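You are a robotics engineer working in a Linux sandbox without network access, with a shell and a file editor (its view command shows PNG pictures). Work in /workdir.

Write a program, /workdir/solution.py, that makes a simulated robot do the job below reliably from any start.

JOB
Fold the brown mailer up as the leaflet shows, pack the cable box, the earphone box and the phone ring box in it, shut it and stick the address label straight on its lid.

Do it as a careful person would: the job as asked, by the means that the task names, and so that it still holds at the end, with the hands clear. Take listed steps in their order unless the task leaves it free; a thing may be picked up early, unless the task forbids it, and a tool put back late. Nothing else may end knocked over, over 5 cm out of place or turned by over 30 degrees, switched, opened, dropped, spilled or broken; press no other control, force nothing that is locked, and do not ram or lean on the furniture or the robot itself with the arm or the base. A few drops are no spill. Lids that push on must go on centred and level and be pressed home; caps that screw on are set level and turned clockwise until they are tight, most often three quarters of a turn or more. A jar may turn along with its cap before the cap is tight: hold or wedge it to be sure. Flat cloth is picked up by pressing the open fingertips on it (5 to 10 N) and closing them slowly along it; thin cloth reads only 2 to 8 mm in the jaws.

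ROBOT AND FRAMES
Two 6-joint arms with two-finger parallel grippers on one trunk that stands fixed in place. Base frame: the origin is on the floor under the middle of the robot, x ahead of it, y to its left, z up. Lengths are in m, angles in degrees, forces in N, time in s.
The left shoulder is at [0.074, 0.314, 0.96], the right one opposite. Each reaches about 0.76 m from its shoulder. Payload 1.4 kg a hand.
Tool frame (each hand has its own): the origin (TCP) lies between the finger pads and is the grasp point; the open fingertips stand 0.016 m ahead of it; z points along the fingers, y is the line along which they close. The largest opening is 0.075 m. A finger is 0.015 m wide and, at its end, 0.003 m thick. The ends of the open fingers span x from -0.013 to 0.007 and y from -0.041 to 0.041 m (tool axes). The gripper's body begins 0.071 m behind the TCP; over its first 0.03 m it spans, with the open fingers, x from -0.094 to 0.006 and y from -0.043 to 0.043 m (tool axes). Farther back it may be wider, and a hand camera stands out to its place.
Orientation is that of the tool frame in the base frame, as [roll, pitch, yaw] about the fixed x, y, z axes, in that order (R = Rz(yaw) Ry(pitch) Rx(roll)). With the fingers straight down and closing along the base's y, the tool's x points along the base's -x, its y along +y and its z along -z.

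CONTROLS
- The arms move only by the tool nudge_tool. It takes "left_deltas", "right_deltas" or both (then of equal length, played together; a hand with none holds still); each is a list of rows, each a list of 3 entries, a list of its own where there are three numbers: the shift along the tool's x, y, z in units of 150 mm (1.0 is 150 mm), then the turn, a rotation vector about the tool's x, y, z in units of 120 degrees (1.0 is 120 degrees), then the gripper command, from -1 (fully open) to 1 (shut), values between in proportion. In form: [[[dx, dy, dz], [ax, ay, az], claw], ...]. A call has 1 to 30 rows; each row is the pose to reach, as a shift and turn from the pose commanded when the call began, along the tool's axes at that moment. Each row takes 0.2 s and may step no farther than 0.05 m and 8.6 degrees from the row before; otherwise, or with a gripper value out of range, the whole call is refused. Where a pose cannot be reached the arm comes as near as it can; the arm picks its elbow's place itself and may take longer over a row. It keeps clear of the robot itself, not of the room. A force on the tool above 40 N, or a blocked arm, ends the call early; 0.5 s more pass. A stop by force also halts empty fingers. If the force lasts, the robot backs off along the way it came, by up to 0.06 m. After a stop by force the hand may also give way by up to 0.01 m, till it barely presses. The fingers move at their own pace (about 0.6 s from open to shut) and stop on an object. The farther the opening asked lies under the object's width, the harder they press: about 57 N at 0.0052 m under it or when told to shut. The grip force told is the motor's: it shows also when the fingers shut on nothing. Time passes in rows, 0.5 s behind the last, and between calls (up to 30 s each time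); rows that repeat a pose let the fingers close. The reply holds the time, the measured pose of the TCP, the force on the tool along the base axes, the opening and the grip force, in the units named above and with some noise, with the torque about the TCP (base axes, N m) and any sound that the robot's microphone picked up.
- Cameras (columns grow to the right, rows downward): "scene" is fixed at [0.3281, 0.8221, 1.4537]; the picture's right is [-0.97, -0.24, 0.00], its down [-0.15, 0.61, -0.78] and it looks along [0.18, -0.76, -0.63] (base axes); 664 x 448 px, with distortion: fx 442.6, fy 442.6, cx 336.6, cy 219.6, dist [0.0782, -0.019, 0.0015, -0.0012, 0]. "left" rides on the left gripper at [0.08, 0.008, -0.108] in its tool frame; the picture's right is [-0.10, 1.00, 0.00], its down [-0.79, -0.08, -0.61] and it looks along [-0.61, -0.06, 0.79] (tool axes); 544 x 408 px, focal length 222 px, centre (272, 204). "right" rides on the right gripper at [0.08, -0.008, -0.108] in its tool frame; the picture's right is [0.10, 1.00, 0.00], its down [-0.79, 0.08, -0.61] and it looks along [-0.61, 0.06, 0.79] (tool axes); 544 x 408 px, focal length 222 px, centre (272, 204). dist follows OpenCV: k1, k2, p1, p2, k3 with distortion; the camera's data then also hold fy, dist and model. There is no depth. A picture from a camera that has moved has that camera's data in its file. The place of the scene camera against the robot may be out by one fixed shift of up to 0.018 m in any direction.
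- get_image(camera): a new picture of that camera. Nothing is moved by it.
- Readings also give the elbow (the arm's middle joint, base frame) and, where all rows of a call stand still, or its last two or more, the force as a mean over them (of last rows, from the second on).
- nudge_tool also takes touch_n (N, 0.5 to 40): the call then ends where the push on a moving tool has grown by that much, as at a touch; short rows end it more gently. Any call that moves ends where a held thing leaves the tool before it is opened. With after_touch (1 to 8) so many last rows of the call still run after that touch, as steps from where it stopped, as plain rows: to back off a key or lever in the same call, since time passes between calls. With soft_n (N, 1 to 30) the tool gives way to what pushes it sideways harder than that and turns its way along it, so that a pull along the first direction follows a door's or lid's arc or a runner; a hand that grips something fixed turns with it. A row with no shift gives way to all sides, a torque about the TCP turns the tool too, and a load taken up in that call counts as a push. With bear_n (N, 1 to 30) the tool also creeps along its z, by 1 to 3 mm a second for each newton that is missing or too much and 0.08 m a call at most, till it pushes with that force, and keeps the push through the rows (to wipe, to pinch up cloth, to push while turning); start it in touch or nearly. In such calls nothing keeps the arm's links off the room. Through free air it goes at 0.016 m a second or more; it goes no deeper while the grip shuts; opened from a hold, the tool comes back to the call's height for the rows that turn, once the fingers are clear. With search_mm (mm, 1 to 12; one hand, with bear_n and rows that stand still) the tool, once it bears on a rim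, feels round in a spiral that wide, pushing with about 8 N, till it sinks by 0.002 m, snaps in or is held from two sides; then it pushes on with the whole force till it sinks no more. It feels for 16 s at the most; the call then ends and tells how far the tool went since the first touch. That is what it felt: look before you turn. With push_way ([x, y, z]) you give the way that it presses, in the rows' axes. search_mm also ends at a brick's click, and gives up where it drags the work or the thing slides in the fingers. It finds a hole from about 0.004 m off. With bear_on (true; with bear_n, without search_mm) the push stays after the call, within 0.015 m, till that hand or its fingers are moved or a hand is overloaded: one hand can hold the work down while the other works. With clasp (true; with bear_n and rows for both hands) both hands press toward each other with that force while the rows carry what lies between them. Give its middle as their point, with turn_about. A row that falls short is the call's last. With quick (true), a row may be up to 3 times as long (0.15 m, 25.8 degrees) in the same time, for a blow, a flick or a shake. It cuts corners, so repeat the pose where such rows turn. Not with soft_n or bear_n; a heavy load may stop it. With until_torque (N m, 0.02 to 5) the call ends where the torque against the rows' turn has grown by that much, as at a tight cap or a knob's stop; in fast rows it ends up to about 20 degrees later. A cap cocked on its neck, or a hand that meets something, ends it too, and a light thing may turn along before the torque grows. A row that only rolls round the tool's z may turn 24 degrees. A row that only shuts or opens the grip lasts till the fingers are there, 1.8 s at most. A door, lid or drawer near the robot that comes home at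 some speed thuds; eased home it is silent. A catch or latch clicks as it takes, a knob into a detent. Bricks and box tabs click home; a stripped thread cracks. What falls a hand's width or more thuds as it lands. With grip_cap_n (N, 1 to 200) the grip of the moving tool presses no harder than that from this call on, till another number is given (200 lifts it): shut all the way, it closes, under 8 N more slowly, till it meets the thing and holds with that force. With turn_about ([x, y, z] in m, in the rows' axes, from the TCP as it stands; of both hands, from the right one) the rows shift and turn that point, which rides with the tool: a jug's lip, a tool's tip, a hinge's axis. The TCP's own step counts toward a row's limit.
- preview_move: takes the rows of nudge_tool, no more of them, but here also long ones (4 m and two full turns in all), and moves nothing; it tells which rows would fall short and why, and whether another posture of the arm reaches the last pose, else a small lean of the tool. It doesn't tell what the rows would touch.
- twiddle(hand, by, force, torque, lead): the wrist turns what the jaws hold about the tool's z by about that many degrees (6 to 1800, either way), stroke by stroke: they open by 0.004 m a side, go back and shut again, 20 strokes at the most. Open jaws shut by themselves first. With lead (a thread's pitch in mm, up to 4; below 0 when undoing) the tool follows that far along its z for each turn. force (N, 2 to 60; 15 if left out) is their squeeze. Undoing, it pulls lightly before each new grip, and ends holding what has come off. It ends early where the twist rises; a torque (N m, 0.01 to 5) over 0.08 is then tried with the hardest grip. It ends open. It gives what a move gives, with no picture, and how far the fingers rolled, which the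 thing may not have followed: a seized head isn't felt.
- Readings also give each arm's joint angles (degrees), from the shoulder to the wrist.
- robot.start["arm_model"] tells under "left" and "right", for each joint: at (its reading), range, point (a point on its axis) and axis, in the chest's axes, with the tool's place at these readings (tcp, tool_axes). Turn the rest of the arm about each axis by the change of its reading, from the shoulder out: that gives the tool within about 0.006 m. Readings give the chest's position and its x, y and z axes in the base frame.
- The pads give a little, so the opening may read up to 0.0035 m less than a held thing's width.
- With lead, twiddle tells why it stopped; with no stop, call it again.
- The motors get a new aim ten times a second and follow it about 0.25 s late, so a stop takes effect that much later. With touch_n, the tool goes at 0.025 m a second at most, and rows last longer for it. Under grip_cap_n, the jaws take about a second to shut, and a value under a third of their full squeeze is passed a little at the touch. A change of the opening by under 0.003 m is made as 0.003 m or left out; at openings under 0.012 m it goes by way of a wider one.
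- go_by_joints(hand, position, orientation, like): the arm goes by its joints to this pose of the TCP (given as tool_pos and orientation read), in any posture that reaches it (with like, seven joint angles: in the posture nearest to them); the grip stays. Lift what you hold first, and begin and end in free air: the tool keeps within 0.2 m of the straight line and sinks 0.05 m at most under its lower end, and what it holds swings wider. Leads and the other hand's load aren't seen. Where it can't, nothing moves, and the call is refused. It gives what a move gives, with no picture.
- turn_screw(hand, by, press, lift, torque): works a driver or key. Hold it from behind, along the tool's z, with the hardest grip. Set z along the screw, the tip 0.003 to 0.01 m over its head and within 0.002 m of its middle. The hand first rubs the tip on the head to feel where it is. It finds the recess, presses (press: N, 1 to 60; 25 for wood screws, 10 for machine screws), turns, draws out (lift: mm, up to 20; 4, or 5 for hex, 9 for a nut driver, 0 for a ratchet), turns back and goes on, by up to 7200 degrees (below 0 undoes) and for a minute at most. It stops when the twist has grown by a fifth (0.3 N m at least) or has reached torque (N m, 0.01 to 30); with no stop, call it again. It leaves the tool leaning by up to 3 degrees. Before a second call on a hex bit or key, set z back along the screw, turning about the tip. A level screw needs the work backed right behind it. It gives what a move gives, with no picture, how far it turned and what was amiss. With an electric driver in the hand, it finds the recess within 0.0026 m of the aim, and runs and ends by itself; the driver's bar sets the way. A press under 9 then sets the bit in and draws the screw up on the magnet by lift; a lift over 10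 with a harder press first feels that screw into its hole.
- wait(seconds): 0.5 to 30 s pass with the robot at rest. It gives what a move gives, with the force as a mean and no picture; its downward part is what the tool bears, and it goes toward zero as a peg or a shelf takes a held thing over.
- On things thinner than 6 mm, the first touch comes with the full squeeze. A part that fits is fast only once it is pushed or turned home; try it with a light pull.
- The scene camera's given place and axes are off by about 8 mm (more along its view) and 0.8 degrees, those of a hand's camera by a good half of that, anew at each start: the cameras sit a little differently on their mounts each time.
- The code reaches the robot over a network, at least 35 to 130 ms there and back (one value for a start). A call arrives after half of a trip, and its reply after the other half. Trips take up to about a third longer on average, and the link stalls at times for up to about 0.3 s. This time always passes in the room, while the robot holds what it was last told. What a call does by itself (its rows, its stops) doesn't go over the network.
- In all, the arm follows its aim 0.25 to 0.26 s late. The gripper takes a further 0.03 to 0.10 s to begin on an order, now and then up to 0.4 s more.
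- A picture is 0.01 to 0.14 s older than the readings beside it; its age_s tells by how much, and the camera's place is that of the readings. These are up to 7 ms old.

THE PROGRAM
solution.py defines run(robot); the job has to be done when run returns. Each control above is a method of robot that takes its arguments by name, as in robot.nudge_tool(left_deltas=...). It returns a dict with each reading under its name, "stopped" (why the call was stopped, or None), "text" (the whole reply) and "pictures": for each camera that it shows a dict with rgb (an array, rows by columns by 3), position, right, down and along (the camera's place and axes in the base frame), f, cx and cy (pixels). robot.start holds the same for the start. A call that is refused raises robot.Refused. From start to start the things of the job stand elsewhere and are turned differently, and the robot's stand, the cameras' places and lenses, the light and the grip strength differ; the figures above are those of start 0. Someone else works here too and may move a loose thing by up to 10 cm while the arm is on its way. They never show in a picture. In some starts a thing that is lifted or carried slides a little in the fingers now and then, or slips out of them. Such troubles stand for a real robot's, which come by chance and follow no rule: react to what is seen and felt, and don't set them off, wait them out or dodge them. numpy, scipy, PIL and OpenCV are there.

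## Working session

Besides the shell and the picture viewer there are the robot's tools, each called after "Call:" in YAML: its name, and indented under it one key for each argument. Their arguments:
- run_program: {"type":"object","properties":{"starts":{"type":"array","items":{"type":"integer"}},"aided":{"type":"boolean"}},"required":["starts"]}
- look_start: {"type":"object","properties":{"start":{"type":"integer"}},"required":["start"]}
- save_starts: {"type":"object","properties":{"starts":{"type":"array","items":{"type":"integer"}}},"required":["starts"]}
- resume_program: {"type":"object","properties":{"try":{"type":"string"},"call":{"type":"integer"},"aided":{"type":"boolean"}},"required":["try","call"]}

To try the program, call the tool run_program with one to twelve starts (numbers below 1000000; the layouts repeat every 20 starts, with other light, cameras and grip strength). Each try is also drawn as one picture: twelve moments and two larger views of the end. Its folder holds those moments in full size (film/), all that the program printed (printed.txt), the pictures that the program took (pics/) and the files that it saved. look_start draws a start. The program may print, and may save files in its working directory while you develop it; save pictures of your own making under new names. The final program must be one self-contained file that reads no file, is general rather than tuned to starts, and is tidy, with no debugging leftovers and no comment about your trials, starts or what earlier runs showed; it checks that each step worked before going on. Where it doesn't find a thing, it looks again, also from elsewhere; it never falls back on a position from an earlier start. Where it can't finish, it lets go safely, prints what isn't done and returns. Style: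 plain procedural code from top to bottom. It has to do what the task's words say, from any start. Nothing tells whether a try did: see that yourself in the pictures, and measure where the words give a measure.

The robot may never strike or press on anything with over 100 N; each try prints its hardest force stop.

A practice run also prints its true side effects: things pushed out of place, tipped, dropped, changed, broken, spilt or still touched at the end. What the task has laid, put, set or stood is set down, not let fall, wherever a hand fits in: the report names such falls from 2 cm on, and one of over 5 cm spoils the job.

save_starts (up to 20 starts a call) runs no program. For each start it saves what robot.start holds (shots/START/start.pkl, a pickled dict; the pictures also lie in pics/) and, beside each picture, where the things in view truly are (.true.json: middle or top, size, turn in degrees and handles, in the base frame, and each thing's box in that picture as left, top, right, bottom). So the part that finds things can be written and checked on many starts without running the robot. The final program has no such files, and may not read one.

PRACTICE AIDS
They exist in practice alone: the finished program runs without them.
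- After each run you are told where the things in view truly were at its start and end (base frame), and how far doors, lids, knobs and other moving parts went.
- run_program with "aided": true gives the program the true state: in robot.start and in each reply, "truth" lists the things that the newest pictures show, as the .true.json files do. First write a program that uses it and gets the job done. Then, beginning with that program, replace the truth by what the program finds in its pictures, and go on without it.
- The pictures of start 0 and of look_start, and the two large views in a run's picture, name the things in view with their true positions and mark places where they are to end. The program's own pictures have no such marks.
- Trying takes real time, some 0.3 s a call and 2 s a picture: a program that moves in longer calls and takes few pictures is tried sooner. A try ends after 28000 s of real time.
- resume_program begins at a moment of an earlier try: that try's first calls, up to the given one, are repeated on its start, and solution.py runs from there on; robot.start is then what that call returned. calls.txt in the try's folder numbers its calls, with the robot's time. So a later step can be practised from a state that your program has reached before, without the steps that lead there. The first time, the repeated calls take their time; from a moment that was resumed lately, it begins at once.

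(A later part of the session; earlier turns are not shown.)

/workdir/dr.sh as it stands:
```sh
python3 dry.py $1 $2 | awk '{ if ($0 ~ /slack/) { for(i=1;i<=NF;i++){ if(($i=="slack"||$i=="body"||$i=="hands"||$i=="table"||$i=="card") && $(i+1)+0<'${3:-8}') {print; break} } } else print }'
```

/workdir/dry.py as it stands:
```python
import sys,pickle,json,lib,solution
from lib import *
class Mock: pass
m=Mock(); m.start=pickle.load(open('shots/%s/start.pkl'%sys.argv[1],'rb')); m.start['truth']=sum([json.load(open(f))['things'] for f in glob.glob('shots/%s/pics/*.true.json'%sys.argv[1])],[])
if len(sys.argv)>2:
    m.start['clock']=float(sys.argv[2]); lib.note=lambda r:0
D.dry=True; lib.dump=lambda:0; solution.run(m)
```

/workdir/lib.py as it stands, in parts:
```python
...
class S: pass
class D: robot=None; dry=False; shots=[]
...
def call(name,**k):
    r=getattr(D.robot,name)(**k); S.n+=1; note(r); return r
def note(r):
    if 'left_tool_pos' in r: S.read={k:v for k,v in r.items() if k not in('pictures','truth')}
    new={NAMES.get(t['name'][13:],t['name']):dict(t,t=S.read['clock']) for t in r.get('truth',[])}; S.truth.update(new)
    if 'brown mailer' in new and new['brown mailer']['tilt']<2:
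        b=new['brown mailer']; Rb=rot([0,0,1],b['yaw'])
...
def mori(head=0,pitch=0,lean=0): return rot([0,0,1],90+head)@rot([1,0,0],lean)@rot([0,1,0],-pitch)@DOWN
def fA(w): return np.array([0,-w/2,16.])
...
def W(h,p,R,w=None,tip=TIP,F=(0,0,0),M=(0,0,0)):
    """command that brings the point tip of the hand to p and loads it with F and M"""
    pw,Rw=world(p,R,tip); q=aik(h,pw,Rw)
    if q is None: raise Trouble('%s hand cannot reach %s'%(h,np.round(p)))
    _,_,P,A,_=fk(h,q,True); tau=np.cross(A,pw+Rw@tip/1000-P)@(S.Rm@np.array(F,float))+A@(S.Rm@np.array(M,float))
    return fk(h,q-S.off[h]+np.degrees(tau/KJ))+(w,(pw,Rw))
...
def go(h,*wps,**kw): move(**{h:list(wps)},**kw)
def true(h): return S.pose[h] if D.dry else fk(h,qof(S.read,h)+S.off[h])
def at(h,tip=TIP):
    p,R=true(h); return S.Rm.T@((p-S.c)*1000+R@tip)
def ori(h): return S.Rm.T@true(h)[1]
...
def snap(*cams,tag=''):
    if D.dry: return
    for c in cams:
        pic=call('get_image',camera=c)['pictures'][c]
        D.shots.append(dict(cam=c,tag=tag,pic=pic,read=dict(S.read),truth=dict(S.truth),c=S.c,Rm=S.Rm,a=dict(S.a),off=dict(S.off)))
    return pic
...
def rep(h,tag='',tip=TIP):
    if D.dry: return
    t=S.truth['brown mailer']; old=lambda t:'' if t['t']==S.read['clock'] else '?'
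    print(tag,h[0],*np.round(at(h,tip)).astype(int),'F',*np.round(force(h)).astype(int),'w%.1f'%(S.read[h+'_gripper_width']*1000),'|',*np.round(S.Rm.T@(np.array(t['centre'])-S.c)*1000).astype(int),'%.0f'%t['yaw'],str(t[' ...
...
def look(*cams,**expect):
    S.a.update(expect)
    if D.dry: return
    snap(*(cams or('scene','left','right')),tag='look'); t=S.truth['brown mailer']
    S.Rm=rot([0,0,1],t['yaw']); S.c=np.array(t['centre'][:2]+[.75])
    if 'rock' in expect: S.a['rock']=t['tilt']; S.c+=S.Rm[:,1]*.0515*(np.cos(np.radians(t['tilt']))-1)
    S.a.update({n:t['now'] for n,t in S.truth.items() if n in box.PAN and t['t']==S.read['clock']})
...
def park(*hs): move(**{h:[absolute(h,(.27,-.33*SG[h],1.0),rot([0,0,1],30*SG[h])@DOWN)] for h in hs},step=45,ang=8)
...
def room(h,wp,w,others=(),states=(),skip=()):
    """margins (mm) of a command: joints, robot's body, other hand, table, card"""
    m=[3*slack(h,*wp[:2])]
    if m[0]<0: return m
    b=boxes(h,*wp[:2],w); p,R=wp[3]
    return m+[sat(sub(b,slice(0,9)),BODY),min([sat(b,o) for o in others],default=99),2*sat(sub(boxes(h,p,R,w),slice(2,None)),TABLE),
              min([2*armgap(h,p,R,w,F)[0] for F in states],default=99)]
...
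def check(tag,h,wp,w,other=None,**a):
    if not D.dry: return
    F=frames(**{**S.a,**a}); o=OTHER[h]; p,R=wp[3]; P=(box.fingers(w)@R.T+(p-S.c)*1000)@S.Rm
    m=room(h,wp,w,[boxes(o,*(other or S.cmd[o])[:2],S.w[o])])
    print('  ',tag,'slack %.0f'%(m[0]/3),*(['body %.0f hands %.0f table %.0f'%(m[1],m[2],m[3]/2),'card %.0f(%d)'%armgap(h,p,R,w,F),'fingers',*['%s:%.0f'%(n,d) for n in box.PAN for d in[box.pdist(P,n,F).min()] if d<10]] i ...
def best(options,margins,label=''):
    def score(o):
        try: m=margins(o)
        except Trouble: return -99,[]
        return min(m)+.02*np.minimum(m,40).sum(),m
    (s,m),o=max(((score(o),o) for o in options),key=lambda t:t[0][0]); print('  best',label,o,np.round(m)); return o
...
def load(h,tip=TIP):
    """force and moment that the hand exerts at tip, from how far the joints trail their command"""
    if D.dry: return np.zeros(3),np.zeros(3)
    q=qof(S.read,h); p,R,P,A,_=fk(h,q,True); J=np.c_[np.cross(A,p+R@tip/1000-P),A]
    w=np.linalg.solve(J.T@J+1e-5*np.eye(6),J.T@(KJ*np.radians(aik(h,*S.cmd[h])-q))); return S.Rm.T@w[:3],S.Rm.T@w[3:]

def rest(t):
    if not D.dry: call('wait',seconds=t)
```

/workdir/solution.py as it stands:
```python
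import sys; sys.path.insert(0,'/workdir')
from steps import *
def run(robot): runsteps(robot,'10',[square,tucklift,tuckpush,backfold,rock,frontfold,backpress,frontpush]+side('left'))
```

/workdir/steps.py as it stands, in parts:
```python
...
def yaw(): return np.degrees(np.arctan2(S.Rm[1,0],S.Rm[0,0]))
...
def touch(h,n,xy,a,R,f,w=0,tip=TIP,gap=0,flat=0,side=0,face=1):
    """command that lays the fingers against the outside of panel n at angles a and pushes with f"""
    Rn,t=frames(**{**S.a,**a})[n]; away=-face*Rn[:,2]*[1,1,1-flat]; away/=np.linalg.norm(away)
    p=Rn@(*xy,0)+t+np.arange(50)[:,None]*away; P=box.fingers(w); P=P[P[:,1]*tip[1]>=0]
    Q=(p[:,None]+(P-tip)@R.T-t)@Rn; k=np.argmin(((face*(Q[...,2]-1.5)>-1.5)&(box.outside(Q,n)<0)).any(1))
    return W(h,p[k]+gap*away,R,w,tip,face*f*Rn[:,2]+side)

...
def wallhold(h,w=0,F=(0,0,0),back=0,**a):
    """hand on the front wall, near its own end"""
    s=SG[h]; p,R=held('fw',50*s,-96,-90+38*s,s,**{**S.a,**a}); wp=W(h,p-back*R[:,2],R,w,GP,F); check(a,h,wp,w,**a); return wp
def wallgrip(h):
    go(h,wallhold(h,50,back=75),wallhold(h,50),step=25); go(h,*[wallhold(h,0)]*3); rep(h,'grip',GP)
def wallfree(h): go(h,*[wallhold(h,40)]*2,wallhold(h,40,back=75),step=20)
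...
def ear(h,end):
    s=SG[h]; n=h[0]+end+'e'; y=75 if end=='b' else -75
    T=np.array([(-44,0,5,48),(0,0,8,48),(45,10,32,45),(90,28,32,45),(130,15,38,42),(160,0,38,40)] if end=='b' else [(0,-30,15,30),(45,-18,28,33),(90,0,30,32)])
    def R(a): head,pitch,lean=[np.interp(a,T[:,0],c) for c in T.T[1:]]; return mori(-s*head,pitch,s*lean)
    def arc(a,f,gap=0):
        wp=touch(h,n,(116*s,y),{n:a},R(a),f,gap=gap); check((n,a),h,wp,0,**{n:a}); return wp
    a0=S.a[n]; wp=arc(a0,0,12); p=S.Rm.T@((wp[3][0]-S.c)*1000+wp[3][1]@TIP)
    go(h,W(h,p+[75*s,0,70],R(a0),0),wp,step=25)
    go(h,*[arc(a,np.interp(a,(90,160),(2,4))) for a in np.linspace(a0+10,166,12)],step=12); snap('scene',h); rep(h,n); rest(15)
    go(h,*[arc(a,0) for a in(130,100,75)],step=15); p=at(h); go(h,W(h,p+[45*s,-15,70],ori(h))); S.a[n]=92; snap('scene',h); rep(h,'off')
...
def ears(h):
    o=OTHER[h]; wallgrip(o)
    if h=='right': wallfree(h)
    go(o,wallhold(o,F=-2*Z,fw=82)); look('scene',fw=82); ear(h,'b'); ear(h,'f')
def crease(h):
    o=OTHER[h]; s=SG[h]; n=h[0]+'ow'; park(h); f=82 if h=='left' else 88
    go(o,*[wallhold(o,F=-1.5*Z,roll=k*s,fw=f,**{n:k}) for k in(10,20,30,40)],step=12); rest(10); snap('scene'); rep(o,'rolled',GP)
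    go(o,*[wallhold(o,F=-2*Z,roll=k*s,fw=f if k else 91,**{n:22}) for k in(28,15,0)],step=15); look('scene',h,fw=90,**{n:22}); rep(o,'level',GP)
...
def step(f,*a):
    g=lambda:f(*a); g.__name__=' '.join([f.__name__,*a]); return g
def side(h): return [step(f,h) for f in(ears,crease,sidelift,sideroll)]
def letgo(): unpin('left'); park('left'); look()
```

View /workdir/v/a.png

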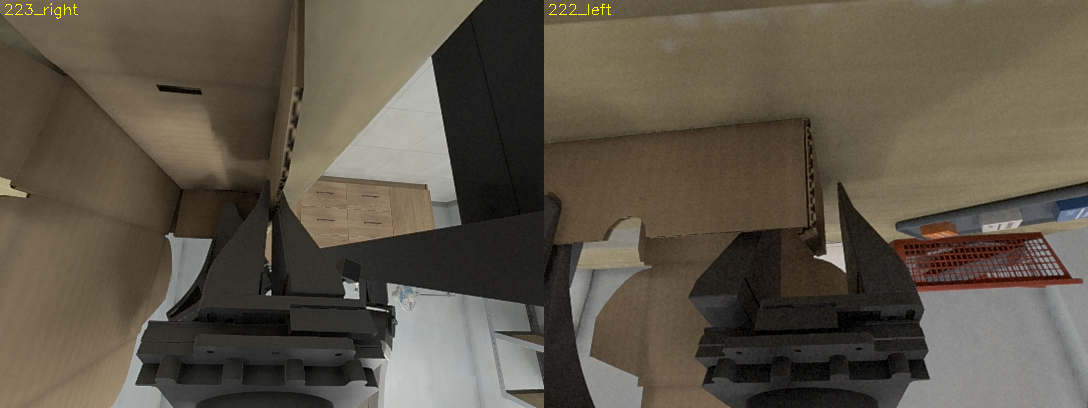

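```bash
cd /workdir; python3 - <<'E'
s=open('lib.py').read()
s=s.replace("    r=getattr(D.robot,name)(**k); S.n+=1; note(r); return r","""    r=getattr(D.robot,name)(**k); S.n+=1; note(r)
    for l in r['text'].split('\\n'):
        if re.search('click|sound|hear|thud|crack|snap',l): print('   SOUND',S.n,l[:120])
    return r""")
open('lib.py','w').write(s)
E
cat >> steps.py <<'E'
def toppress(h):
    s=SG[h]; n=h[0]; o=OTHER[h]; S.watch=(n+'ow',n+'wt',n+'iw','bw','fw',n+'be',n+'fe')
    go(h,W(h,(80*s,-15,90),mori(0,28,10*s),40)); look('scene',h,o); print(S.read.keys())
    R=mori(0,25,45*s); go(h,W(h,(76*s,-10,75),R,0))
    for f in(2,6,12):
        go(h,W(h,(76*s,-10,54),R,0,F=(0,0,-f)),step=6); rest(1); snap('scene',o); rep(h,f)
    go(h,W(h,(90*s,-10,90),R,0)); snap('scene',o,h); rep(h,'off')
E
sed -i "s/side('left'))/side('left')+[step(toppress,'left')])/" solution.py
```

```text
(no output)
```

Call:
resume_program:
  try: "058_start10"
  call: 148
  aided: true

```text
start 10: the program ran to its end; ended at 377 s after 62 calls; force stops 0; side effects: ob box front is still touched; picture: runs/059_start10/film.png
truly, at the start (base frame, m): brown mailer middle [0.42, -0.037, 0.751], turned -96.0 degrees; cable box middle [0.519, 0.364, 0.762], turned 41.0 degrees; brown mailer inside top [0.424, -0.037, 0.753], turned -96.0 degrees; earphone box middle [0.568, 0.303, 0.762], turned 33.0 degrees; phone ring box middle [0.616, 0.242, 0.762], turned 44.0 degrees; address label middle [0.511, -0.415, 0.825], turned -90.0 degrees; brown mailer right front ear middle [0.33, -0.135, 0.751], turned to -0.0 degrees (shut 90.0, open 0.0); brown mailer front wall middle [0.34, -0.028, 0.751], turned to 0.0 degrees (shut 90.0, open 0.0); brown mailer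 right outer wall middle [0.407, -0.153, 0.751], turned to -0.0 degrees (shut 90.0, open 0.0); brown mailer right wall top middle [0.404, -0.185, 0.751], turned to -0.0 degrees (shut 90.0, open 0.0); brown mailer right inner wall middle [0.4, -0.217, 0.751], turned to -0.0 degrees (shut 90.0, open 0.0); brown mailer left front ear middle [0.353, 0.079, 0.751], turned to -0.0 degrees (shut 90.0, open 0.0); brown mailer right back ear middle [0.487, -0.152, 0.751], turned to 0.0 degrees (shut 90.0, open 0.0); brown mailer back wall middle [0.5, -0.045, 0.751], turned to -0.0 degrees (shut 90.0, open 0.0); brown mailer left outer wall middle [0.433, 0.08, 0.751], turned to -0.0 degrees (shut 90.0, open 0.0); brown mailer left wall top middle [0.436, 0.112, 0.751], turned to -0.0 degrees (shut 90.0, open 0.0)
truly, at the end (base frame, m): brown mailer middle [0.397, -0.032, 0.752], turned -86.0 degrees; cable box middle [0.519, 0.364, 0.762], turned 41.0 degrees; brown mailer inside top [0.401, -0.032, 0.754], turned -86.0 degrees; earphone box middle [0.568, 0.303, 0.762], turned 33.0 degrees; phone ring box middle [0.616, 0.242, 0.762], turned 44.0 degrees; address label middle [0.511, -0.415, 0.825], turned -90.0 degrees; brown mailer left wall top middle [0.391, 0.053, 0.811], turned to 94.1 degrees (shut 90.0, open 0.0); brown mailer front wall middle [0.346, -0.036, 0.781], turned to 90.1 degrees (shut 90.0, open 0.0); brown mailer right front ear middle [0.354, -0.143, 0.779], turned to 0.0 degrees (shut 90.0, open 0.0); brown mailer left lid wing middle [0.444, 0.069, 0.861], turned to 0.1 degrees (shut 90.0, open 0.0); brown mailer left outer wall middle [0.391, 0.056, 0.782], turned to 89.5 degrees (shut 90.0, open 0.0); brown mailer left inner wall middle [0.392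, 0.049, 0.782], turned to 85.2 degrees (shut 90.0, open 0.0); brown mailer left back ear middle [0.421, 0.055, 0.781], turned to 89.4 degrees (shut 90.0, open 0.0); brown mailer right outer wall middle [0.406, -0.149, 0.752], turned to 0.4 degrees (shut 90.0, open 0.0); brown mailer back wall middle [0.449, -0.028, 0.781], turned to 88.8 degrees (shut 90.0, open 0.0); brown mailer lid middle [0.451, -0.029, 0.86], turned to 0.8 degrees (shut 90.0, open 0.0)
truly, parts that move: brown mailer right front ear turns from 90 (shut) to 0 (open) degrees: -0 at the start, -0 to -0 on the way, 0 at the end; brown mailer front wall turns from 90 (shut) to 0 (open) degrees: 0 at the start, 0 to 90.2 on the way, 90.1 at the end; brown mailer right outer wall turns from 90 (shut) to 0 (open) degrees: -0 at the start, -0 to 0.4 on the way, 0.4 at the end; brown mailer right wall top turns from 90 (shut) to 0 (open) degrees: -0 at the start, -0 to 0.1 on the way, 0.1 at the end; brown mailer right inner wall turns from 90 (shut) to 0 (open) degrees: -0 at the start, -0 to -0 on the way, 0 at the end; brown mailer left front ear turns from 90 (shut) to 0 (open) degrees: -0 at the start, -1.3 to 157.7 on the way, 89.4 at the end; brown mailer right back ear turns from 90 (shut) to 0 (open) degrees: 0 at the start, -44.5 to 0 on the way, -40.1 at the end; brown mailer back wall turns from 90 (shut) to 0 (open) degrees: -0 at the start, -0 to 99.5 on the way, 88.8 at the end
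resumed /workdir/st/10_331.60.pkl 331.6
== before sideroll left call 149
95 l -43 -7 64 F 1 0 2 w65.8 | 1 0 2 -87 0 | bw=82 fw=90 lbe=103 lfe=94 liw=12 low=89 lwt=78
(64, 50, 27) l -61 -7 56 F -3 -3 8 w28.0 | 1 0 1 -87 0 | bw=84 fw=90 lbe=112 lfe=100 liw=45 low=91 lwt=67
    stopped in row 3 (left hand): the held thing left the tool; 
    stopped in row 2 (left hand): the held thing left the tool; 
(73, 22, 17) l -71 -9 23 F 0 -1 5 w16.2 | 1 1 1 -87 0 | bw=84 fw=90 lbe=91 lfe=91 liw=94 low=90 lwt=75
(77, 22, 13) l -74 -8 23 F -2 -1 5 w13.4 | 1 1 1 -87 0 | bw=84 fw=90 lbe=91 lfe=92 liw=103 low=90 lwt=70
    stopped in row 2 (left hand): the held thing left the tool; 
(80, 22, 10) l -78 -9 22 F -2 -1 4 w9.5 | 2 1 2 -87 0 | bw=84 fw=90 lbe=90 lfe=90 liw=104 low=90 lwt=76
(83, 22, 0) l -83 -9 22 F -1 -2 4 w8.4 | 2 1 2 -87 0 | bw=84 fw=90 lbe=90 lfe=90 liw=104 low=90 lwt=76
opened l -79 -6 26 F -1 -1 0 w39.5 | 2 1 2 -87 0 | bw=84 fw=90 lbe=90 lfe=90 liw=103 low=90 lwt=76
== before toppress left call 185
dict_keys(['stopped', 'text', 'clock', 'left_tool_pos', 'left_orientation', 'left_ft_force', 'left_moment', 'left_gripper_width', 'left_finger_force', 'left_joint angles', 'left_elbow', 'right_tool_pos', 'right_orientation', 'right_ft_force', 'right_moment', 'right_gripper_width', 'right_finger_force', 'right_joint angles', 'right_elbow', "left joints allow a turn about the tool's z of", 'chest position', 'chest axes'])
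   SOUND 191 heard: click
   extra: {'heard': 'click'}
2 l -75 -13 56 F 0 0 3 w0.0 | 0 0 2 -87 0 | bw=89 fw=90 lbe=90 lfe=90 liw=98 low=90 lwt=81
6 l -74 -13 55 F -1 -1 8 w0.0 | 0 0 2 -87 0 | bw=89 fw=90 lbe=90 lfe=90 liw=98 low=90 lwt=82
12 l -77 -14 52 F 1 0 11 w0.0 | 0 0 2 -87 0 | bw=89 fw=90 lbe=89 lfe=89 liw=85 low=90 lwt=94
off l -88 -13 87 F 0 0 -1 w0.0 | -6 -4 2 -86 0 | bw=89 fw=90 lbe=89 lfe=89 liw=85 low=90 lwt=94
== before end call 207
```

```bash
cd /workdir; python3 - <<'E'
s=open('steps.py').read()
s=s.replace("go(o,wallhold(o,F=-2*Z,fw=82)); look('scene',fw=82); ear","f=82 if h=='left' else 90; go(o,wallhold(o,F=-2*Z,fw=f)); look('scene',fw=f); ear")
s=s.replace("f=82 if h=='left' else 88","f=82 if h=='left' else 90")
s=s.replace("look('scene',h,o); print(S.read.keys())","look('scene',h,o)")
s=s.replace("def side(h): return [step(f,h) for f in(ears,crease,sidelift,sideroll)]","def side(h): return [step(f,h) for f in(ears,crease,sidelift,sideroll,toppress)]")
s=s.replace("for f in(2,6,12):","for f in(3,8):").replace("rep(h,'off')\n","rep(h,'off')\n")
s=s.replace("    o=OTHER[h]; wallgrip(o)\n","    o=OTHER[h]; S.watch=(); look(); wallgrip(o)\n")
open('steps.py','w').write(s)
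E
sed -i "s/side('left')+\[step(toppress,'left')\])/side('left')+side('right'))/" solution.py; cat solution.py; ls -t st | head -1;  sh dr.sh 10 $(ls -t st | sed -n 1p | sed 's/10_//;s/.pkl//') 0
```

```text
import sys; sys.path.insert(0,'/workdir')
from steps import *
def run(robot): runsteps(robot,'10',[square,tucklift,tuckpush,backfold,rock,frontfold,backpress,frontpush]+side('left')+side('right'))
10_376.80.pkl
resumed /workdir/st/10_376.80.pkl 376.8
== ears right
   ('rbe', np.float64(-12.272727272727273)) slack 40 body 211 hands 102 table 18 card -1(2) fingers rbe:0
   ('rbe', np.float64(112.51818181818183)) slack 29 body 94 hands 57 table 20 card -2(2) fingers rbe:0 rfe:6
   ('rbe', np.float64(166.0)) slack 43 body 141 hands 50 table 21 card -10(2) fingers bw:6 lid:8 rbe:0 rwing:6
== crease right
== sidelift right
== sideroll right
== toppress right
== end
```

Call:
resume_program:
  try: "059_start10"
  call: 207
  aided: true

```text
start 10: the program ran to its end; ended at 509 s after 95 calls; force stops 0; side effects: ob box front is still touched; picture: runs/060_start10/film.png
truly, at the start (base frame, m): brown mailer middle [0.42, -0.037, 0.751], turned -96.0 degrees; cable box middle [0.519, 0.364, 0.762], turned 41.0 degrees; brown mailer inside top [0.424, -0.037, 0.753], turned -96.0 degrees; earphone box middle [0.568, 0.303, 0.762], turned 33.0 degrees; phone ring box middle [0.616, 0.242, 0.762], turned 44.0 degrees; address label middle [0.511, -0.415, 0.825], turned -90.0 degrees; brown mailer right front ear middle [0.33, -0.135, 0.751], turned to -0.0 degrees (shut 90.0, open 0.0); brown mailer front wall middle [0.34, -0.028, 0.751], turned to 0.0 degrees (shut 90.0, open 0.0); brown mailer right outer wall middle [0.407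, -0.153, 0.751], turned to -0.0 degrees (shut 90.0, open 0.0); brown mailer right wall top middle [0.404, -0.185, 0.751], turned to -0.0 degrees (shut 90.0, open 0.0); brown mailer right inner wall middle [0.4, -0.217, 0.751], turned to -0.0 degrees (shut 90.0, open 0.0); brown mailer left front ear middle [0.353, 0.079, 0.751], turned to -0.0 degrees (shut 90.0, open 0.0); brown mailer right back ear middle [0.487, -0.152, 0.751], turned to 0.0 degrees (shut 90.0, open 0.0); brown mailer back wall middle [0.5, -0.045, 0.751], turned to -0.0 degrees (shut 90.0, open 0.0); brown mailer left outer wall middle [0.433, 0.08, 0.751], turned to -0.0 degrees (shut 90.0, open 0.0); brown mailer left wall top middle [0.436, 0.112, 0.751], turned to -0.0 degrees (shut 90.0, open 0.0)
truly, at the end (base frame, m): brown mailer middle [0.397, -0.034, 0.752], turned -87.0 degrees; cable box middle [0.519, 0.364, 0.762], turned 41.0 degrees; brown mailer inside top [0.401, -0.034, 0.753], turned -87.0 degrees; earphone box middle [0.568, 0.303, 0.762], turned 33.0 degrees; phone ring box middle [0.616, 0.242, 0.762], turned 44.0 degrees; address label middle [0.511, -0.415, 0.825], turned -90.0 degrees; brown mailer front wall middle [0.346, -0.037, 0.78], turned to 89.8 degrees (shut 90.0, open 0.0); brown mailer left wall top middle [0.393, 0.051, 0.809], turned to 94.0 degrees (shut 90.0, open 0.0); brown mailer left inner wall middle [0.393, 0.047, 0.781], turned to 85.3 degrees (shut 90.0, open 0.0); brown mailer left outer wall middle [0.393, 0.054, 0.781], turned to 89.5 degrees (shut 90.0, open 0.0); brown mailer right lid wing middle [0.458, -0.129, 0.86], turned to -1.4 degrees (shut 90.0, open 0.0); brown mailer right front ear middle [0.368, -0.136, 0.779], turned to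 48.2 degrees (shut 90.0, open 0.0); brown mailer right back ear middle [0.432, -0.113, 0.78], turned to 102.9 degrees (shut 90.0, open 0.0); brown mailer right outer wall middle [0.404, -0.152, 0.754], turned to 4.6 degrees (shut 90.0, open 0.0); brown mailer right wall top middle [0.405, -0.184, 0.758], turned to 20.3 degrees (shut 90.0, open 0.0); brown mailer lid middle [0.452, -0.031, 0.859], turned to -1.0 degrees (shut 90.0, open 0.0)
truly, parts that move: brown mailer right front ear turns from 90 (shut) to 0 (open) degrees: -0 at the start, -0 to 116.3 on the way, 48.2 at the end; brown mailer front wall turns from 90 (shut) to 0 (open) degrees: 0 at the start, 0 to 90.2 on the way, 89.8 at the end; brown mailer right outer wall turns from 90 (shut) to 0 (open) degrees: -0 at the start, -0 to 21.6 on the way, 4.6 at the end; brown mailer right wall top turns from 90 (shut) to 0 (open) degrees: -0 at the start, -0 to 20.4 on the way, 20.3 at the end; brown mailer right inner wall turns from 90 (shut) to 0 (open) degrees: -0 at the start, -0.8 to 2.4 on the way, -0.8 at the end; brown mailer left front ear turns from 90 (shut) to 0 (open) degrees: -0 at the start, -0 to 100.2 on the way, 89.4 at the end; brown mailer right back ear turns from 90 (shut) to 0 (open) degrees: 0 at the start, -40.1 to 172 on the way, 102.9 at the end; brown mailer back wall turns from 90 (shut) to 0 (open) degrees: -0 at the start, -0 to 88.9 on the way, 88.9 at the end
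resumed /workdir/st/10_376.80.pkl 376.8
== before ears right call 208
grip l -51 -53 48 F 1 2 0 w2.5 | 0 -1 3 -86 1 | bw=89 fw=90 lbe=89 lfe=89? liw=85 low=90 lwt=94 rbe=-40?
rbe r 52 57 41 F 1 -2 -1 w0.0 | -4 12 2 -84 1 | bw=86 fw=88 lbe=89 lfe=89? lid=-3 liw=85 low=90 lwt=94 rbe=172 rwing=-5
off r 140 16 106 F 0 1 -1 w0.0 | -3 12 2 -85 1 | bw=88 fw=88 lbe=89? lfe=89? lid=-3? liw=85 low=90 lwt=94 rbe=103
rfe r 74 -21 24 F 10 1 6 w0.0 | -5 10 1 -85 0 | bw=87 fw=88 lbe=89? lfe=89? lid=-3? liw=85 low=90 lwt=94 rbe=103 rfe=116
off r 137 -31 103 F 0 1 -1 w0.0 | -4 7 1 -85 0 | bw=89 fw=88 lbe=89? lfe=89? lid=-3? liw=85 low=90 lwt=94 rbe=103? rfe=66
== before crease right call 235
rolled l 24 -47 135 F -1 0 1 w2.5 | 42 8 65 -85 35 | bw=89 fw=86 lbe=89? lfe=89? liw=85 low=90 lwt=94 rbe=103 rfe=72 row=22
level l -54 -52 47 F 2 1 3 w2.5 | 0 0 3 -87 1 | bw=89 fw=90 lbe=89? lfe=89? liw=85 low=90 lwt=94 rbe=103 rfe=67 row=8
== before sidelift right call 243
up r 91 -12 111 F 0 1 0 w0.0 | -1 1 3 -87 1 | bw=89 fw=89 lbe=89? lfe=89? liw=85 low=90 lwt=94 rbe=103 rfe=66 riw=2? row=10 rwt=20
== before sideroll right call 248
95 r 48 -13 60 F 0 -1 1 w66.4 | -1 1 3 -87 1 | bw=88 fw=89 rbe=103 rfe=66 row=9 rwt=20
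(64, 50, 27) r 61 -13 45 F 0 0 1 w27.2 | -2 0 2 -87 0 | bw=88 fw=90 rbe=103 rfe=65 row=8 rwt=20
(73, 22, 17) r 64 -5 25 F 0 1 1 w17.1 | -3 0 1 -87 0 | bw=89 fw=90 rbe=103 rfe=61 row=6 rwt=20
(77, 22, 13) r 68 -5 24 F -2 0 2 w13.2 | -3 0 1 -87 0 | bw=89 fw=90 rbe=103 rfe=60 row=6 rwt=20
(80, 22, 10) r 70 -5 24 F 0 0 0 w10.1 | -3 0 1 -87 0 | bw=89 fw=90 rbe=103 rfe=60 row=6 rwt=20
(83, 22, 0) r 76 -8 22 F -1 2 0 w0.0 | -3 0 1 -87 0 | bw=89 fw=90 rbe=103 rfe=60 row=6 rwt=20
opened r 77 -1 27 F -1 0 0 w40.0 | -3 0 2 -87 0 | bw=89 fw=90 rbe=103 rfe=50 row=5 rwt=20
== before toppress right call 281
3 r 77 -13 50 F 1 0 0 w0.0 | 0 0 1 -87 0 | bw=90 fw=90 rbe=103 rfe=50 row=5 rwt=20
8 r 82 -18 40 F -1 -1 4 w0.0 | 0 0 1 -87 0 | bw=90 fw=90 rbe=103 rfe=50 row=5 rwt=20
off r 86 -9 93 F 0 -1 0 w0.0 | 0 -1 2 -87 0 | bw=88 fw=90 rbe=103 rfe=48 row=5 rwt=20
== before end call 299
```

```bash
cd /workdir; ls -ld --time-style=full-iso runs/05[5-9]* runs/060*; ls -l --time-style=full-iso st | sort -k6,7 | tail -8; ls -l --time-style=full-iso runs/060_start10 | head -12
```

```text
drwxr-xr-x 4 agent agent 4096 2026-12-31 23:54:53.052776854 +0000 runs/055_start10
drwxr-xr-x 4 agent agent 4096 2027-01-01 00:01:09.408792728 +0000 runs/056_start10
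drwxr-xr-x 4 agent agent 4096 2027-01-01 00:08:53.760812313 +0000 runs/057_start10
drwxr-xr-x 4 agent agent 4096 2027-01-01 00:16:14.796830915 +0000 runs/058_start10
drwxr-xr-x 4 agent agent 4096 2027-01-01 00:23:50.696850144 +0000 runs/059_start10
drwxr-xr-x 4 agent agent 4096 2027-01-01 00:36:38.292882520 +0000 runs/060_start10
-rw-r--r-- 1 agent agent 8709 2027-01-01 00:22:16.712368668 +0000 10_359.70.pkl
-rw-r--r-- 1 agent agent 8786 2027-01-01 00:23:09.282803719 +0000 10_376.80.pkl
-rw-r--r-- 1 agent agent 8778 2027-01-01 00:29:34.300864637 +0000 10_377.90.pkl
-rw-r--r-- 1 agent agent 8788 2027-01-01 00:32:40.947036235 +0000 10_443.70.pkl
-rw-r--r-- 1 agent agent 8706 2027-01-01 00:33:37.140914598 +0000 10_463.30.pkl
-rw-r--r-- 1 agent agent 8699 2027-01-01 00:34:02.324477421 +0000 10_472.10.pkl
-rw-r--r-- 1 agent agent 8746 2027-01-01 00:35:11.511529167 +0000 10_495.70.pkl
-rw-r--r-- 1 agent agent 8623 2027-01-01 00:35:50.495103270 +0000 10_508.90.pkl
total 36100
-rw-r--r-- 1 agent agent     6382 1970-01-01 00:00:00.000000000 +0000 calls.txt
drwxr-xr-x 2 agent agent     4096 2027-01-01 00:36:38.272882520 +0000 film
-rw-r--r-- 1 agent agent  1313433 1970-01-01 00:00:00.000000000 +0000 film.png
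drwxr-xr-x 2 agent agent     4096 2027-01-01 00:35:52.690664481 +0000 pics
-rw-r--r-- 1 agent agent     2089 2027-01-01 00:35:50.492880504 +0000 printed.txt
-rw-r--r-- 1 agent agent 35626315 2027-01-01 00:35:52.720880598 +0000 shots.pkl
-rw-r--r-- 1 agent agent      197 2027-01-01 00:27:23.308355782 +0000 solution.py
```

```bash
cd /workdir; python3 - <<'E'
import json,glob
for s in (10,4):
  seen=set()
  for f in glob.glob('shots/%d/pics/*.true.json'%s):
    for t in json.load(open(f))['things']:
        if t['name'] not in seen and (not t['name'].startswith('brown mailer ') or 'inside' in t['name'] or t['name'].endswith(('lid','tuck flap'))):
            seen.add(t['name']); print({k:v for k,v in t.items() if k!='box'})
  break
E
cat geo.py kin.py
```

```text
{'name': 'brown mailer', 'centre': [0.42, -0.037, 0.751], 'size': [0.176, 0.103, 0.003], 'yaw': -96.0, 'tilt': 0, 'foot_top_z': [0.75, 0.753]}
{'name': 'cable box', 'centre': [0.519, 0.364, 0.762], 'size': [0.08, 0.04, 0.016], 'yaw': 41.0, 'tilt': 0, 'foot_top_z': [0.754, 0.77]}
{'name': 'brown mailer inside', 'top': [0.424, -0.037, 0.753], 'size': [0.132, 0.076], 'yaw': -96.0}
{'name': 'earphone box', 'centre': [0.568, 0.303, 0.762], 'size': [0.062, 0.042, 0.017], 'yaw': 33.0, 'tilt': 0, 'foot_top_z': [0.754, 0.771]}
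{'name': 'phone ring box', 'centre': [0.616, 0.242, 0.762], 'size': [0.05, 0.04, 0.016], 'yaw': 44.0, 'tilt': 0, 'foot_top_z': [0.754, 0.77]}
{'name': 'address label', 'centre': [0.511, -0.415, 0.825], 'size': [0.056, 0.078, 0.0], 'yaw': -90.0, 'tilt': 0, 'foot_top_z': [0.825, 0.826]}
import numpy as np
from cal import *
BOX=np.array([(0,-15,8,-42,42,-10,16),(0,-50,8,-52,52,-40,-10),(0,-92,8,-62,62,-72,-48),(0,-96,8,-44,44,-103,-70),(0,-74,-14,-28,28,-190,-100),(0,62,100,-28,12,-140,-88),(0,0,70,-16,6,-125,-105),
 (1,-28,45,-26,26,-26,26),(2,-25,103,-28,28,-25,88),(3,0,280,-38,40,25,95)],float)
def boxes(h,p,R,w=75):
    """centre, axes, half sizes (mm) of an arm's parts"""
    q=aik(h,p,R); p,R,P,A,F=fk(h,q,True); m=np.diag([1,1 if h=='right' else -1,1])
    Fr=[(R@m,p),(F[4][0]@m,P[4]),(F[3][0]@m,P[3]),(F[2][0]@m,P[2])]
    x=BOX[:,1:].reshape(-1,3,2).copy(); x[:2,1]-=np.array([-1,1])*(75-w)/2
    A=np.array([Fr[int(k)][0] for k in BOX[:,0]]); c=np.einsum('kij,kj->ki',A,x.mean(2))+1000*np.array([Fr[int(k)][1] for k in BOX[:,0]])
    return c,A,(x[...,1]-x[...,0])/2
def sat(a,b,full=False):
    RA,RB=a[1][:,None],b[1][None]; Z=np.zeros((len(a[0]),len(b[0]),3))
    ax=np.stack([RA[...,i]+Z for i in range(3)]+[RB[...,i]+Z for i in range(3)]+[np.cross(RA[...,i],RB[...,j]) for i in range(3) for j in range(3)],-2)
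    n=np.linalg.norm(ax,axis=-1,keepdims=True); ax=np.where(n>1e-3,ax/(n+1e-9),ax[...,:1,:])
    s=abs((ax@(a[0][:,None]-b[0])[...,None])[...,0])-(abs(ax@RA)*a[2][:,None,None]).sum(-1)-(abs(ax@RB)*b[2][None,:,None]).sum(-1)
    return s.max(2) if full else s.max(2).min()
def aabb(*L):
    x=np.array(L,float).reshape(-1,3,2); return x.mean(2),np.tile(np.eye(3),(len(x),1,1)),(x[...,1]-x[...,0])/2
BODY=aabb((-100,156,-500,500,740,850),(0,135,-365,-235,740,1000),(0,135,235,365,740,1000))
TABLE=aabb((150,1000,-900,900,700,750))
def sub(b,sl): return tuple(x[sl] for x in b)
def place(c,yaw,p,R,tip):
    Rm=rot([0,0,1],yaw); Rw=Rm@R
    return np.array([c[0],c[1],.75])+Rm@(np.array(p)/1000.)-Rw@np.array(tip),Rw
KJ=np.array([80,80,80,10,10,10.])
def compliance(h,p,R,tip):
    _,_,P,A,_=fk(h,aik(h,p,R),True); Jm=np.cross(A,p+R@np.array(tip)-P).T; return 1000*(Jm/KJ)@Jm.T
import numpy as np
from scipy.spatial.transform import Rotation as Rot
def rpy(o): return Rot.from_euler('xyz',o,degrees=True).as_matrix()
def rot(axis,deg):
    a=np.array(axis,float); a/=np.linalg.norm(a); t=np.radians(deg)
    K=np.array([[0,-a[2],a[1]],[a[2],0,-a[0]],[-a[1],a[0],0]])
    return np.eye(3)+np.sin(t)*K+(1-np.cos(t))*K@K
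J=[0,1,3,4,5,6]
class Arm:
    def __init__(s,start,h):
        m=start['arm_model'][h]; c=np.array(start['chest position'])
        s.at=np.array(m['at'])[J]; s.rng=np.array(m['range'])[J]
        s.pt=np.array(m['point'])[J]+c; s.ax=np.array(m['axis'])[J]; s.ax/=np.linalg.norm(s.ax,axis=1)[:,None]
        s.tcp=np.array(m['tcp'])+c; U,_,V=np.linalg.svd(np.array(m['tool_axes']).T); s.R=U@V
    def fk(s,q,full=False):
        R=np.eye(3);t=np.zeros(3);P=[];A=[]
        for i in range(6):
            P.append(R@s.pt[i]+t);A.append(R@s.ax[i])
            r=rot(s.ax[i],q[i]-s.at[i]); t=R@(s.pt[i]-r@s.pt[i])+t; R=R@r
        p=R@s.tcp+t
        if full: return p,R@s.R,np.array(P),np.array(A)
        return p,R@s.R
    def ik(s,p,R,q0=None,it=60,margin=0):
        q=np.array(s.at if q0 is None else q0,float)
        for k in range(it):
            pp,RR,P,A=s.fk(q,True)
            e=np.r_[p-pp,0.2*Rot.from_matrix(R@RR.T).as_rotvec()]
            if np.linalg.norm(e)<1e-4: break
            Jm=np.vstack([np.cross(A,pp-P).T,0.2*A.T])
            dq=np.degrees(np.linalg.solve(Jm.T@Jm+1e-5*np.eye(6),Jm.T@e))
            dq*=min(1,15/max(abs(dq)))
            q=np.clip(q+dq,s.rng[:,0]+margin,s.rng[:,1]-margin)
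        return q,np.linalg.norm(e)
    def slack(s,q): return np.minimum(q-s.rng[:,0],s.rng[:,1]-q)

LO=np.array([-148,-88,2,-88,2,-118.]);HI=np.array([173,118,175,88,178,118.])
def aik(h,p,R):
    """analytic IK, elbow up, wrist not flipped. returns q or None"""
    sg=1 if h=='right' else -1
    W=np.array(p)-0.044*R[:,0]-0.1663*R[:,2]-np.array([0.06,-0.3*sg,0.96])
    a=np.arctan2(W[1],W[0]); u=np.array([np.cos(a),np.sin(a),0]); n=np.array([-u[1],u[0],0]); z=R[:,2]
    d=z-n*(z@n)
    d/=np.linalg.norm(d)+1e-12
    a5=np.cross(d,n)
    w=W-0.074*d; r,hh=w@u-0.02,w[2]
    L1,L2=0.264,np.hypot(0.245,0.06); D=np.hypot(r,hh)
    if D>=L1+L2: return None
    q2=np.pi/2-np.arctan2(hh,r)-np.arccos(np.clip((L1*L1+D*D-L2*L2)/(2*L1*D),-1,1))
    e=np.array([r-L1*np.sin(q2),hh-L1*np.cos(q2)])
    f=-np.arctan2(e[1],e[0])+np.arctan2(0.06,0.245)   # pitch down of forearm
    q3=f-q2+np.pi/2
    q4=np.arctan2(-d[2],d@u)-f
    q4=(q4+np.pi)%(2*np.pi)-np.pi
    q5=np.pi/2-sg*np.arcsin(np.clip(z@n,-1,1))
    x0=-a5; y0=np.cross(z,x0)
    q6=sg*np.arctan2(R[:,0]@y0,R[:,0]@x0)
    return np.degrees([sg*a,q2,q3,q4,q5,q6])
def slack(h,p,R):
    q=aik(h,p,R)
    return -99 if q is None else np.minimum(q-LO,HI-q).min()
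```

```bash
cd /workdir; python3 - <<'E'
s=open('steps.py').read()
s=s.replace("ear(h,'b'); ear(h,'f')","ear(h,'b'); look('scene',h); ear(h,'f')")
s=s.replace("rep(h,n); rest(15)","rep(h,n); rest(10)")
s+='''
def pack(name,x,lean):
    h='left'; S.watch=('bw','fw')
    if name=='cable box': wallfree(h); park(*H); look()
    t=S.truth[name]; home=S.c,S.Rm; S.c=np.array(t['centre'][:2]+[.75]); wd=t['size'][1]*1000; R=mori(0,28,0); low=12 if lean==0 else 9
    def frame(y): S.Rm=rot(Z,y); return [min(room(h,W(h,(0,3,z),R),62)[:2]) for z in(9,100)]
    frame(best((t['yaw']-90,t['yaw']+90),frame,'pick')); p=np.array([0,3,low])
    go(h,W(h,p+130*Z,R,wd+22),W(h,p+30*Z,R),step=40); go(h,W(h,p,R),step=8); rep(h,'at item')
    go(h,*[W(h,p,R,0)]*2,grip_cap_n=12); rep(h,'grip'); go(h,W(h,p+25*Z,R),W(h,p+130*Z,R),step=25); snap(h); rep(h,'lifted')
    S.c,S.Rm=home; R=mori(0,28,lean); p=np.array([x,7,low+1+abs(lean)/3]); u=np.array([np.tan(np.radians(lean)),0,1])
    for z in(0,40,90): check(z,h,W(h,p+z*u,R),wd+6)
    go(h,W(h,p+110*u-25*Y,R),W(h,p+55*u-5*Y,R),step=40); go(h,W(h,p+12*u,R),W(h,p,R),step=10); snap(h); rep(h,'down')
    go(h,*[W(h,p,R,wd+6)]*2,W(h,p+20*u,R),W(h,p+110*u-25*Y,R),step=20,grip_cap_n=200); look('scene',h); t=S.truth[name]
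    print('  placed',S.Rm.T@(np.array(t['centre'])-S.c)*1000,t['yaw']-yaw(),t['tilt']); rep(h,'off')
def wingpinch():
    h='left'; S.watch=('bw','lid','tuck','lwing','rwing'); look('scene',h); wallgrip('right'); look('scene',h); w=60
    R=lambda a:mori(-90,np.interp(a,(60,140),(45,55)),0)
    def arc(a,f,gap=0):
        wp=touch(h,'lwing',(-112,160),dict(lwing=a),R(a),f,w,fA(w),gap); check(a,h,wp,w,lwing=a); return wp
    go(h,W(h,(-150,-20,190),mori(-60,30,0),w),W(h,(-170,70,130),R(0),w,fA(w)),arc(0,0,12),step=30)
    go(h,*[arc(a,np.interp(a,(0,140),(1,2))) for a in np.linspace(10,140,9)],step=12); snap('scene'); rep(h,'round',fA(w))
    p=on('lid',-60,152,3,**S.a); check('pinch',h,W(h,p,R(140)),6,lwing=178)
    go(h,*[W(h,p+[w/6,0,0],R(140),w) for w in(45,30,30,18,18,0,0,0)],step=10); S.a['lwing']=175; snap('scene',h); rep(h,'pinched')
    wallfree('right'); look('scene','right')
def flap():
    h='right'; R=lambda a:mori(0,np.interp(a,(45,90,130,160),(0,10,30,40)),50)
    def arc(a,f,gap=0):
        wp=touch(h,'tuck',(20,247),dict(tuck=a),R(a),f,gap=gap); check(a,h,wp,0,tuck=a); return wp
    go(h,W(h,(130,-20,210),mori(20,15,45),0),W(h,(110,70,205),R(0)),arc(0,0,14),step=30)
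    go(h,*[arc(a,np.interp(a,(0,165),(1.2,4))) for a in np.linspace(10,168,12)],step=12); snap('scene',h); rep(h,'folded'); rest(12)
    go(h,*[arc(a,0) for a in(135,105,80)],step=15); go(h,W(h,at(h)+[100,0,20],ori(h))); look('scene',h,tuck=97); rep(h,'off')
def wing():
    h='right'; T=np.array([(0,0,3,50),(45,10,15,50),(90,20,25,52),(130,10,36,55),(160,0,40,55)])
    R=lambda a:mori(*[np.interp(a,T[:,0],c) for c in T.T[1:]]*np.array([-1,1,1]))
    def arc(a,f,gap=0):
        wp=touch(h,'rwing',(112,156),dict(rwing=a),R(a),f,gap=gap); check(a,h,wp,0,rwing=a); return wp
    go(h,W(h,(170,60,150),R(0)),arc(0,0,14),step=30)
    go(h,*[arc(a,np.interp(a,(0,165),(1,3))) for a in np.linspace(10,166,12)],step=12); snap('scene',h); rep(h,'folded'); rest(10)
    go(h,*[arc(a,0) for a in(130,100,75)],step=15); go(h,W(h,at(h)+[50,-15,40],ori(h))); S.a['rwing']=95
    h='left'; p,R=at(h),ori(h); go(h,*[W(h,p,R,30)]*2,W(h,p+[-20,-8,5],R,60),W(h,p+[-70,-8,35],R),step=10); look(lwing=100); rep(h,'off')
def shut():
    A,B='left','right'; RA=mori(-90,40,0); RB=mori(90,35,-32)
    def top(a,f,gap=0,v=195):
        wp=touch(A,'lid',(0,v),dict(lid=a),RA,f,gap=gap); check(('A',a),A,wp,0,lid=a); return wp
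    def front(y,z,**a):
        wp=W(B,(5,y,z),RB,0); check(('B',y,z),B,wp,0,**a); return wp
    go(B,W(B,(100,-90,130),RB,0),front(-75,60),front(-57,38),step=25)
    go(A,W(A,(-130,60,190),RA,0),W(A,(-40,75,185),RA),top(0,0,12),step=30); go(A,*[top(a,.8) for a in np.linspace(8,50,5)],step=12); snap('scene',A,B); rep(A,'half')
    go(B,front(-66,45,lid=50),front(-66,72,lid=50),front(-46,70,lid=50,tuck=114),step=8); snap('scene',A,B); rep(B,'guide')
    go(A,*[top(a,1.2) for a in(56,62,67)],step=6); snap('scene',A,B); rep(A,'in')
    go(B,front(-75,80,lid=67),W(B,(100,-90,130),RB),step=20); snap('scene',A,B); rep(A,'free')
    go(A,*[top(a,f) for a,f in((75,2),(82,3),(88,5),(90,8))],step=6); snap('scene'); rep(A,'down'); go(A,top(91,16),step=6); rest(3); snap('scene'); rep(A,'pressed')
    go(A,top(90,0),W(A,at(A)+[-30,0,80],RA),step=10); rest(5); look(lid=90); rep(A,'off')
def packing(): return [step(lambda a=a:pack(*a)) for a in(('cable box',-46,10),('earphone box',45,-10),('phone ring box',-1,0))]
'''
open('steps.py','w').write(s)
E
sed -i "s/side('right'))/side('right')+packing()+[wingpinch,flap,wing,shut])/" solution.py; sh dr.sh 10 377.9 6 | sed -n '/lambda/,$p' | sed 's/np.float64(\([0-9]*\)[.0-9]*)/\1/'
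```

```text
== <lambda>
  best pick -49.0 [211. 161.]
   0 slack 53 body 88 hands 126 table 55 card 3(2) fingers base:3 lwt:4 liw:4
   40 slack 45 body 99 hands 121 table 95 card 5(2) fingers
  placed [-395.273  138.877   12.   ] 128.0 0
== <lambda>
  best pick -57.0 [190. 142.]
   0 slack 67 body 91 hands 104 table 53 card 3(2) fingers base:3 rfe:9 rwt:4 riw:4
   40 slack 61 body 98 hands 110 table 93 card 5(2) fingers
  placed [-331.793  184.618   12.   ] 120.0 0
== <lambda>
  best pick -46.0 [122.  65.]
TROUBLE left hand cannot reach [  0.   3. 142.]
```

```bash
cd /workdir; python3 - <<'E'
s=open('steps.py').read()
s=s.replace("go(h,W(h,p+130*Z,R,wd+22),W(h,p+30*Z,R),step=40)","high=W(h,p+30*Z-70*R[:,2],R,None); go(h,high[:2]+(wd+22,high[3]),W(h,p+30*Z,R),step=40)")
s=s.replace("go(h,W(h,p+25*Z,R),W(h,p+130*Z,R),step=25); snap(h); rep(h,'lifted')","go(h,W(h,p+30*Z,R),high,step=25); snap(h); rep(h,'lifted')")
open('steps.py','w').write(s)
E
sh dr.sh 10 377.9 6 | sed -n '/lambda/,$p' | sed 's/np.float64(\([0-9]*\)[.0-9]*)/\1/' | tail -n +11
```

```text
== <lambda>
  best pick -46.0 [122.  65.]
   0 slack 59 body 89 hands 115 table 58 card 5(2) fingers base:7
  placed [-268.364  229.359   12.   ] 131.0 0
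== wingpinch
   {} slack 46 body 145 hands -8 table 116 card 50(2) fingers
   {} slack 52 body 138 hands -21 table 57 card 18(2) fingers rwt:9 riw:9
   {} slack 52 body 138 hands -21 table 57 card 18(2) fingers fw:-1 rwt:9 riw:9
   123.75 slack 42 body 249 hands 45 table 95 card 2(2) fingers lwing:0
   140.0 slack 41 body 259 hands 42 table 89 card -2(2) fingers lwing:0
   pinch slack 40 body 239 hands 53 table 79 card -0(2) fingers lid:-1 tuck:-0 lwing:-1
== flap
   168.0 slack 44 body 144 hands 63 table 103 card 2(2) fingers lid:7 tuck:0 rwing:10
== wing
== shut
   ('B', -66, 72) slack 27 body 77 hands -2 table 80 card 20(2) fingers
   ('B', -46, 70) slack 31 body 93 hands -17 table 78 card 11(2) fingers fw:6
   ('A', 56) slack 59 body 171 hands -23 table 135 card 29(2) fingers lid:1
   ('A', 62) slack 59 body 166 hands -28 table 128 card 30(2) fingers lid:1
   ('A', 67) slack 59 body 162 hands -33 table 122 card 31(2) fingers lid:1
   ('B', -75, 80) slack 26 body 72 hands -17 table 88 card 38(2) fingers
== end
```

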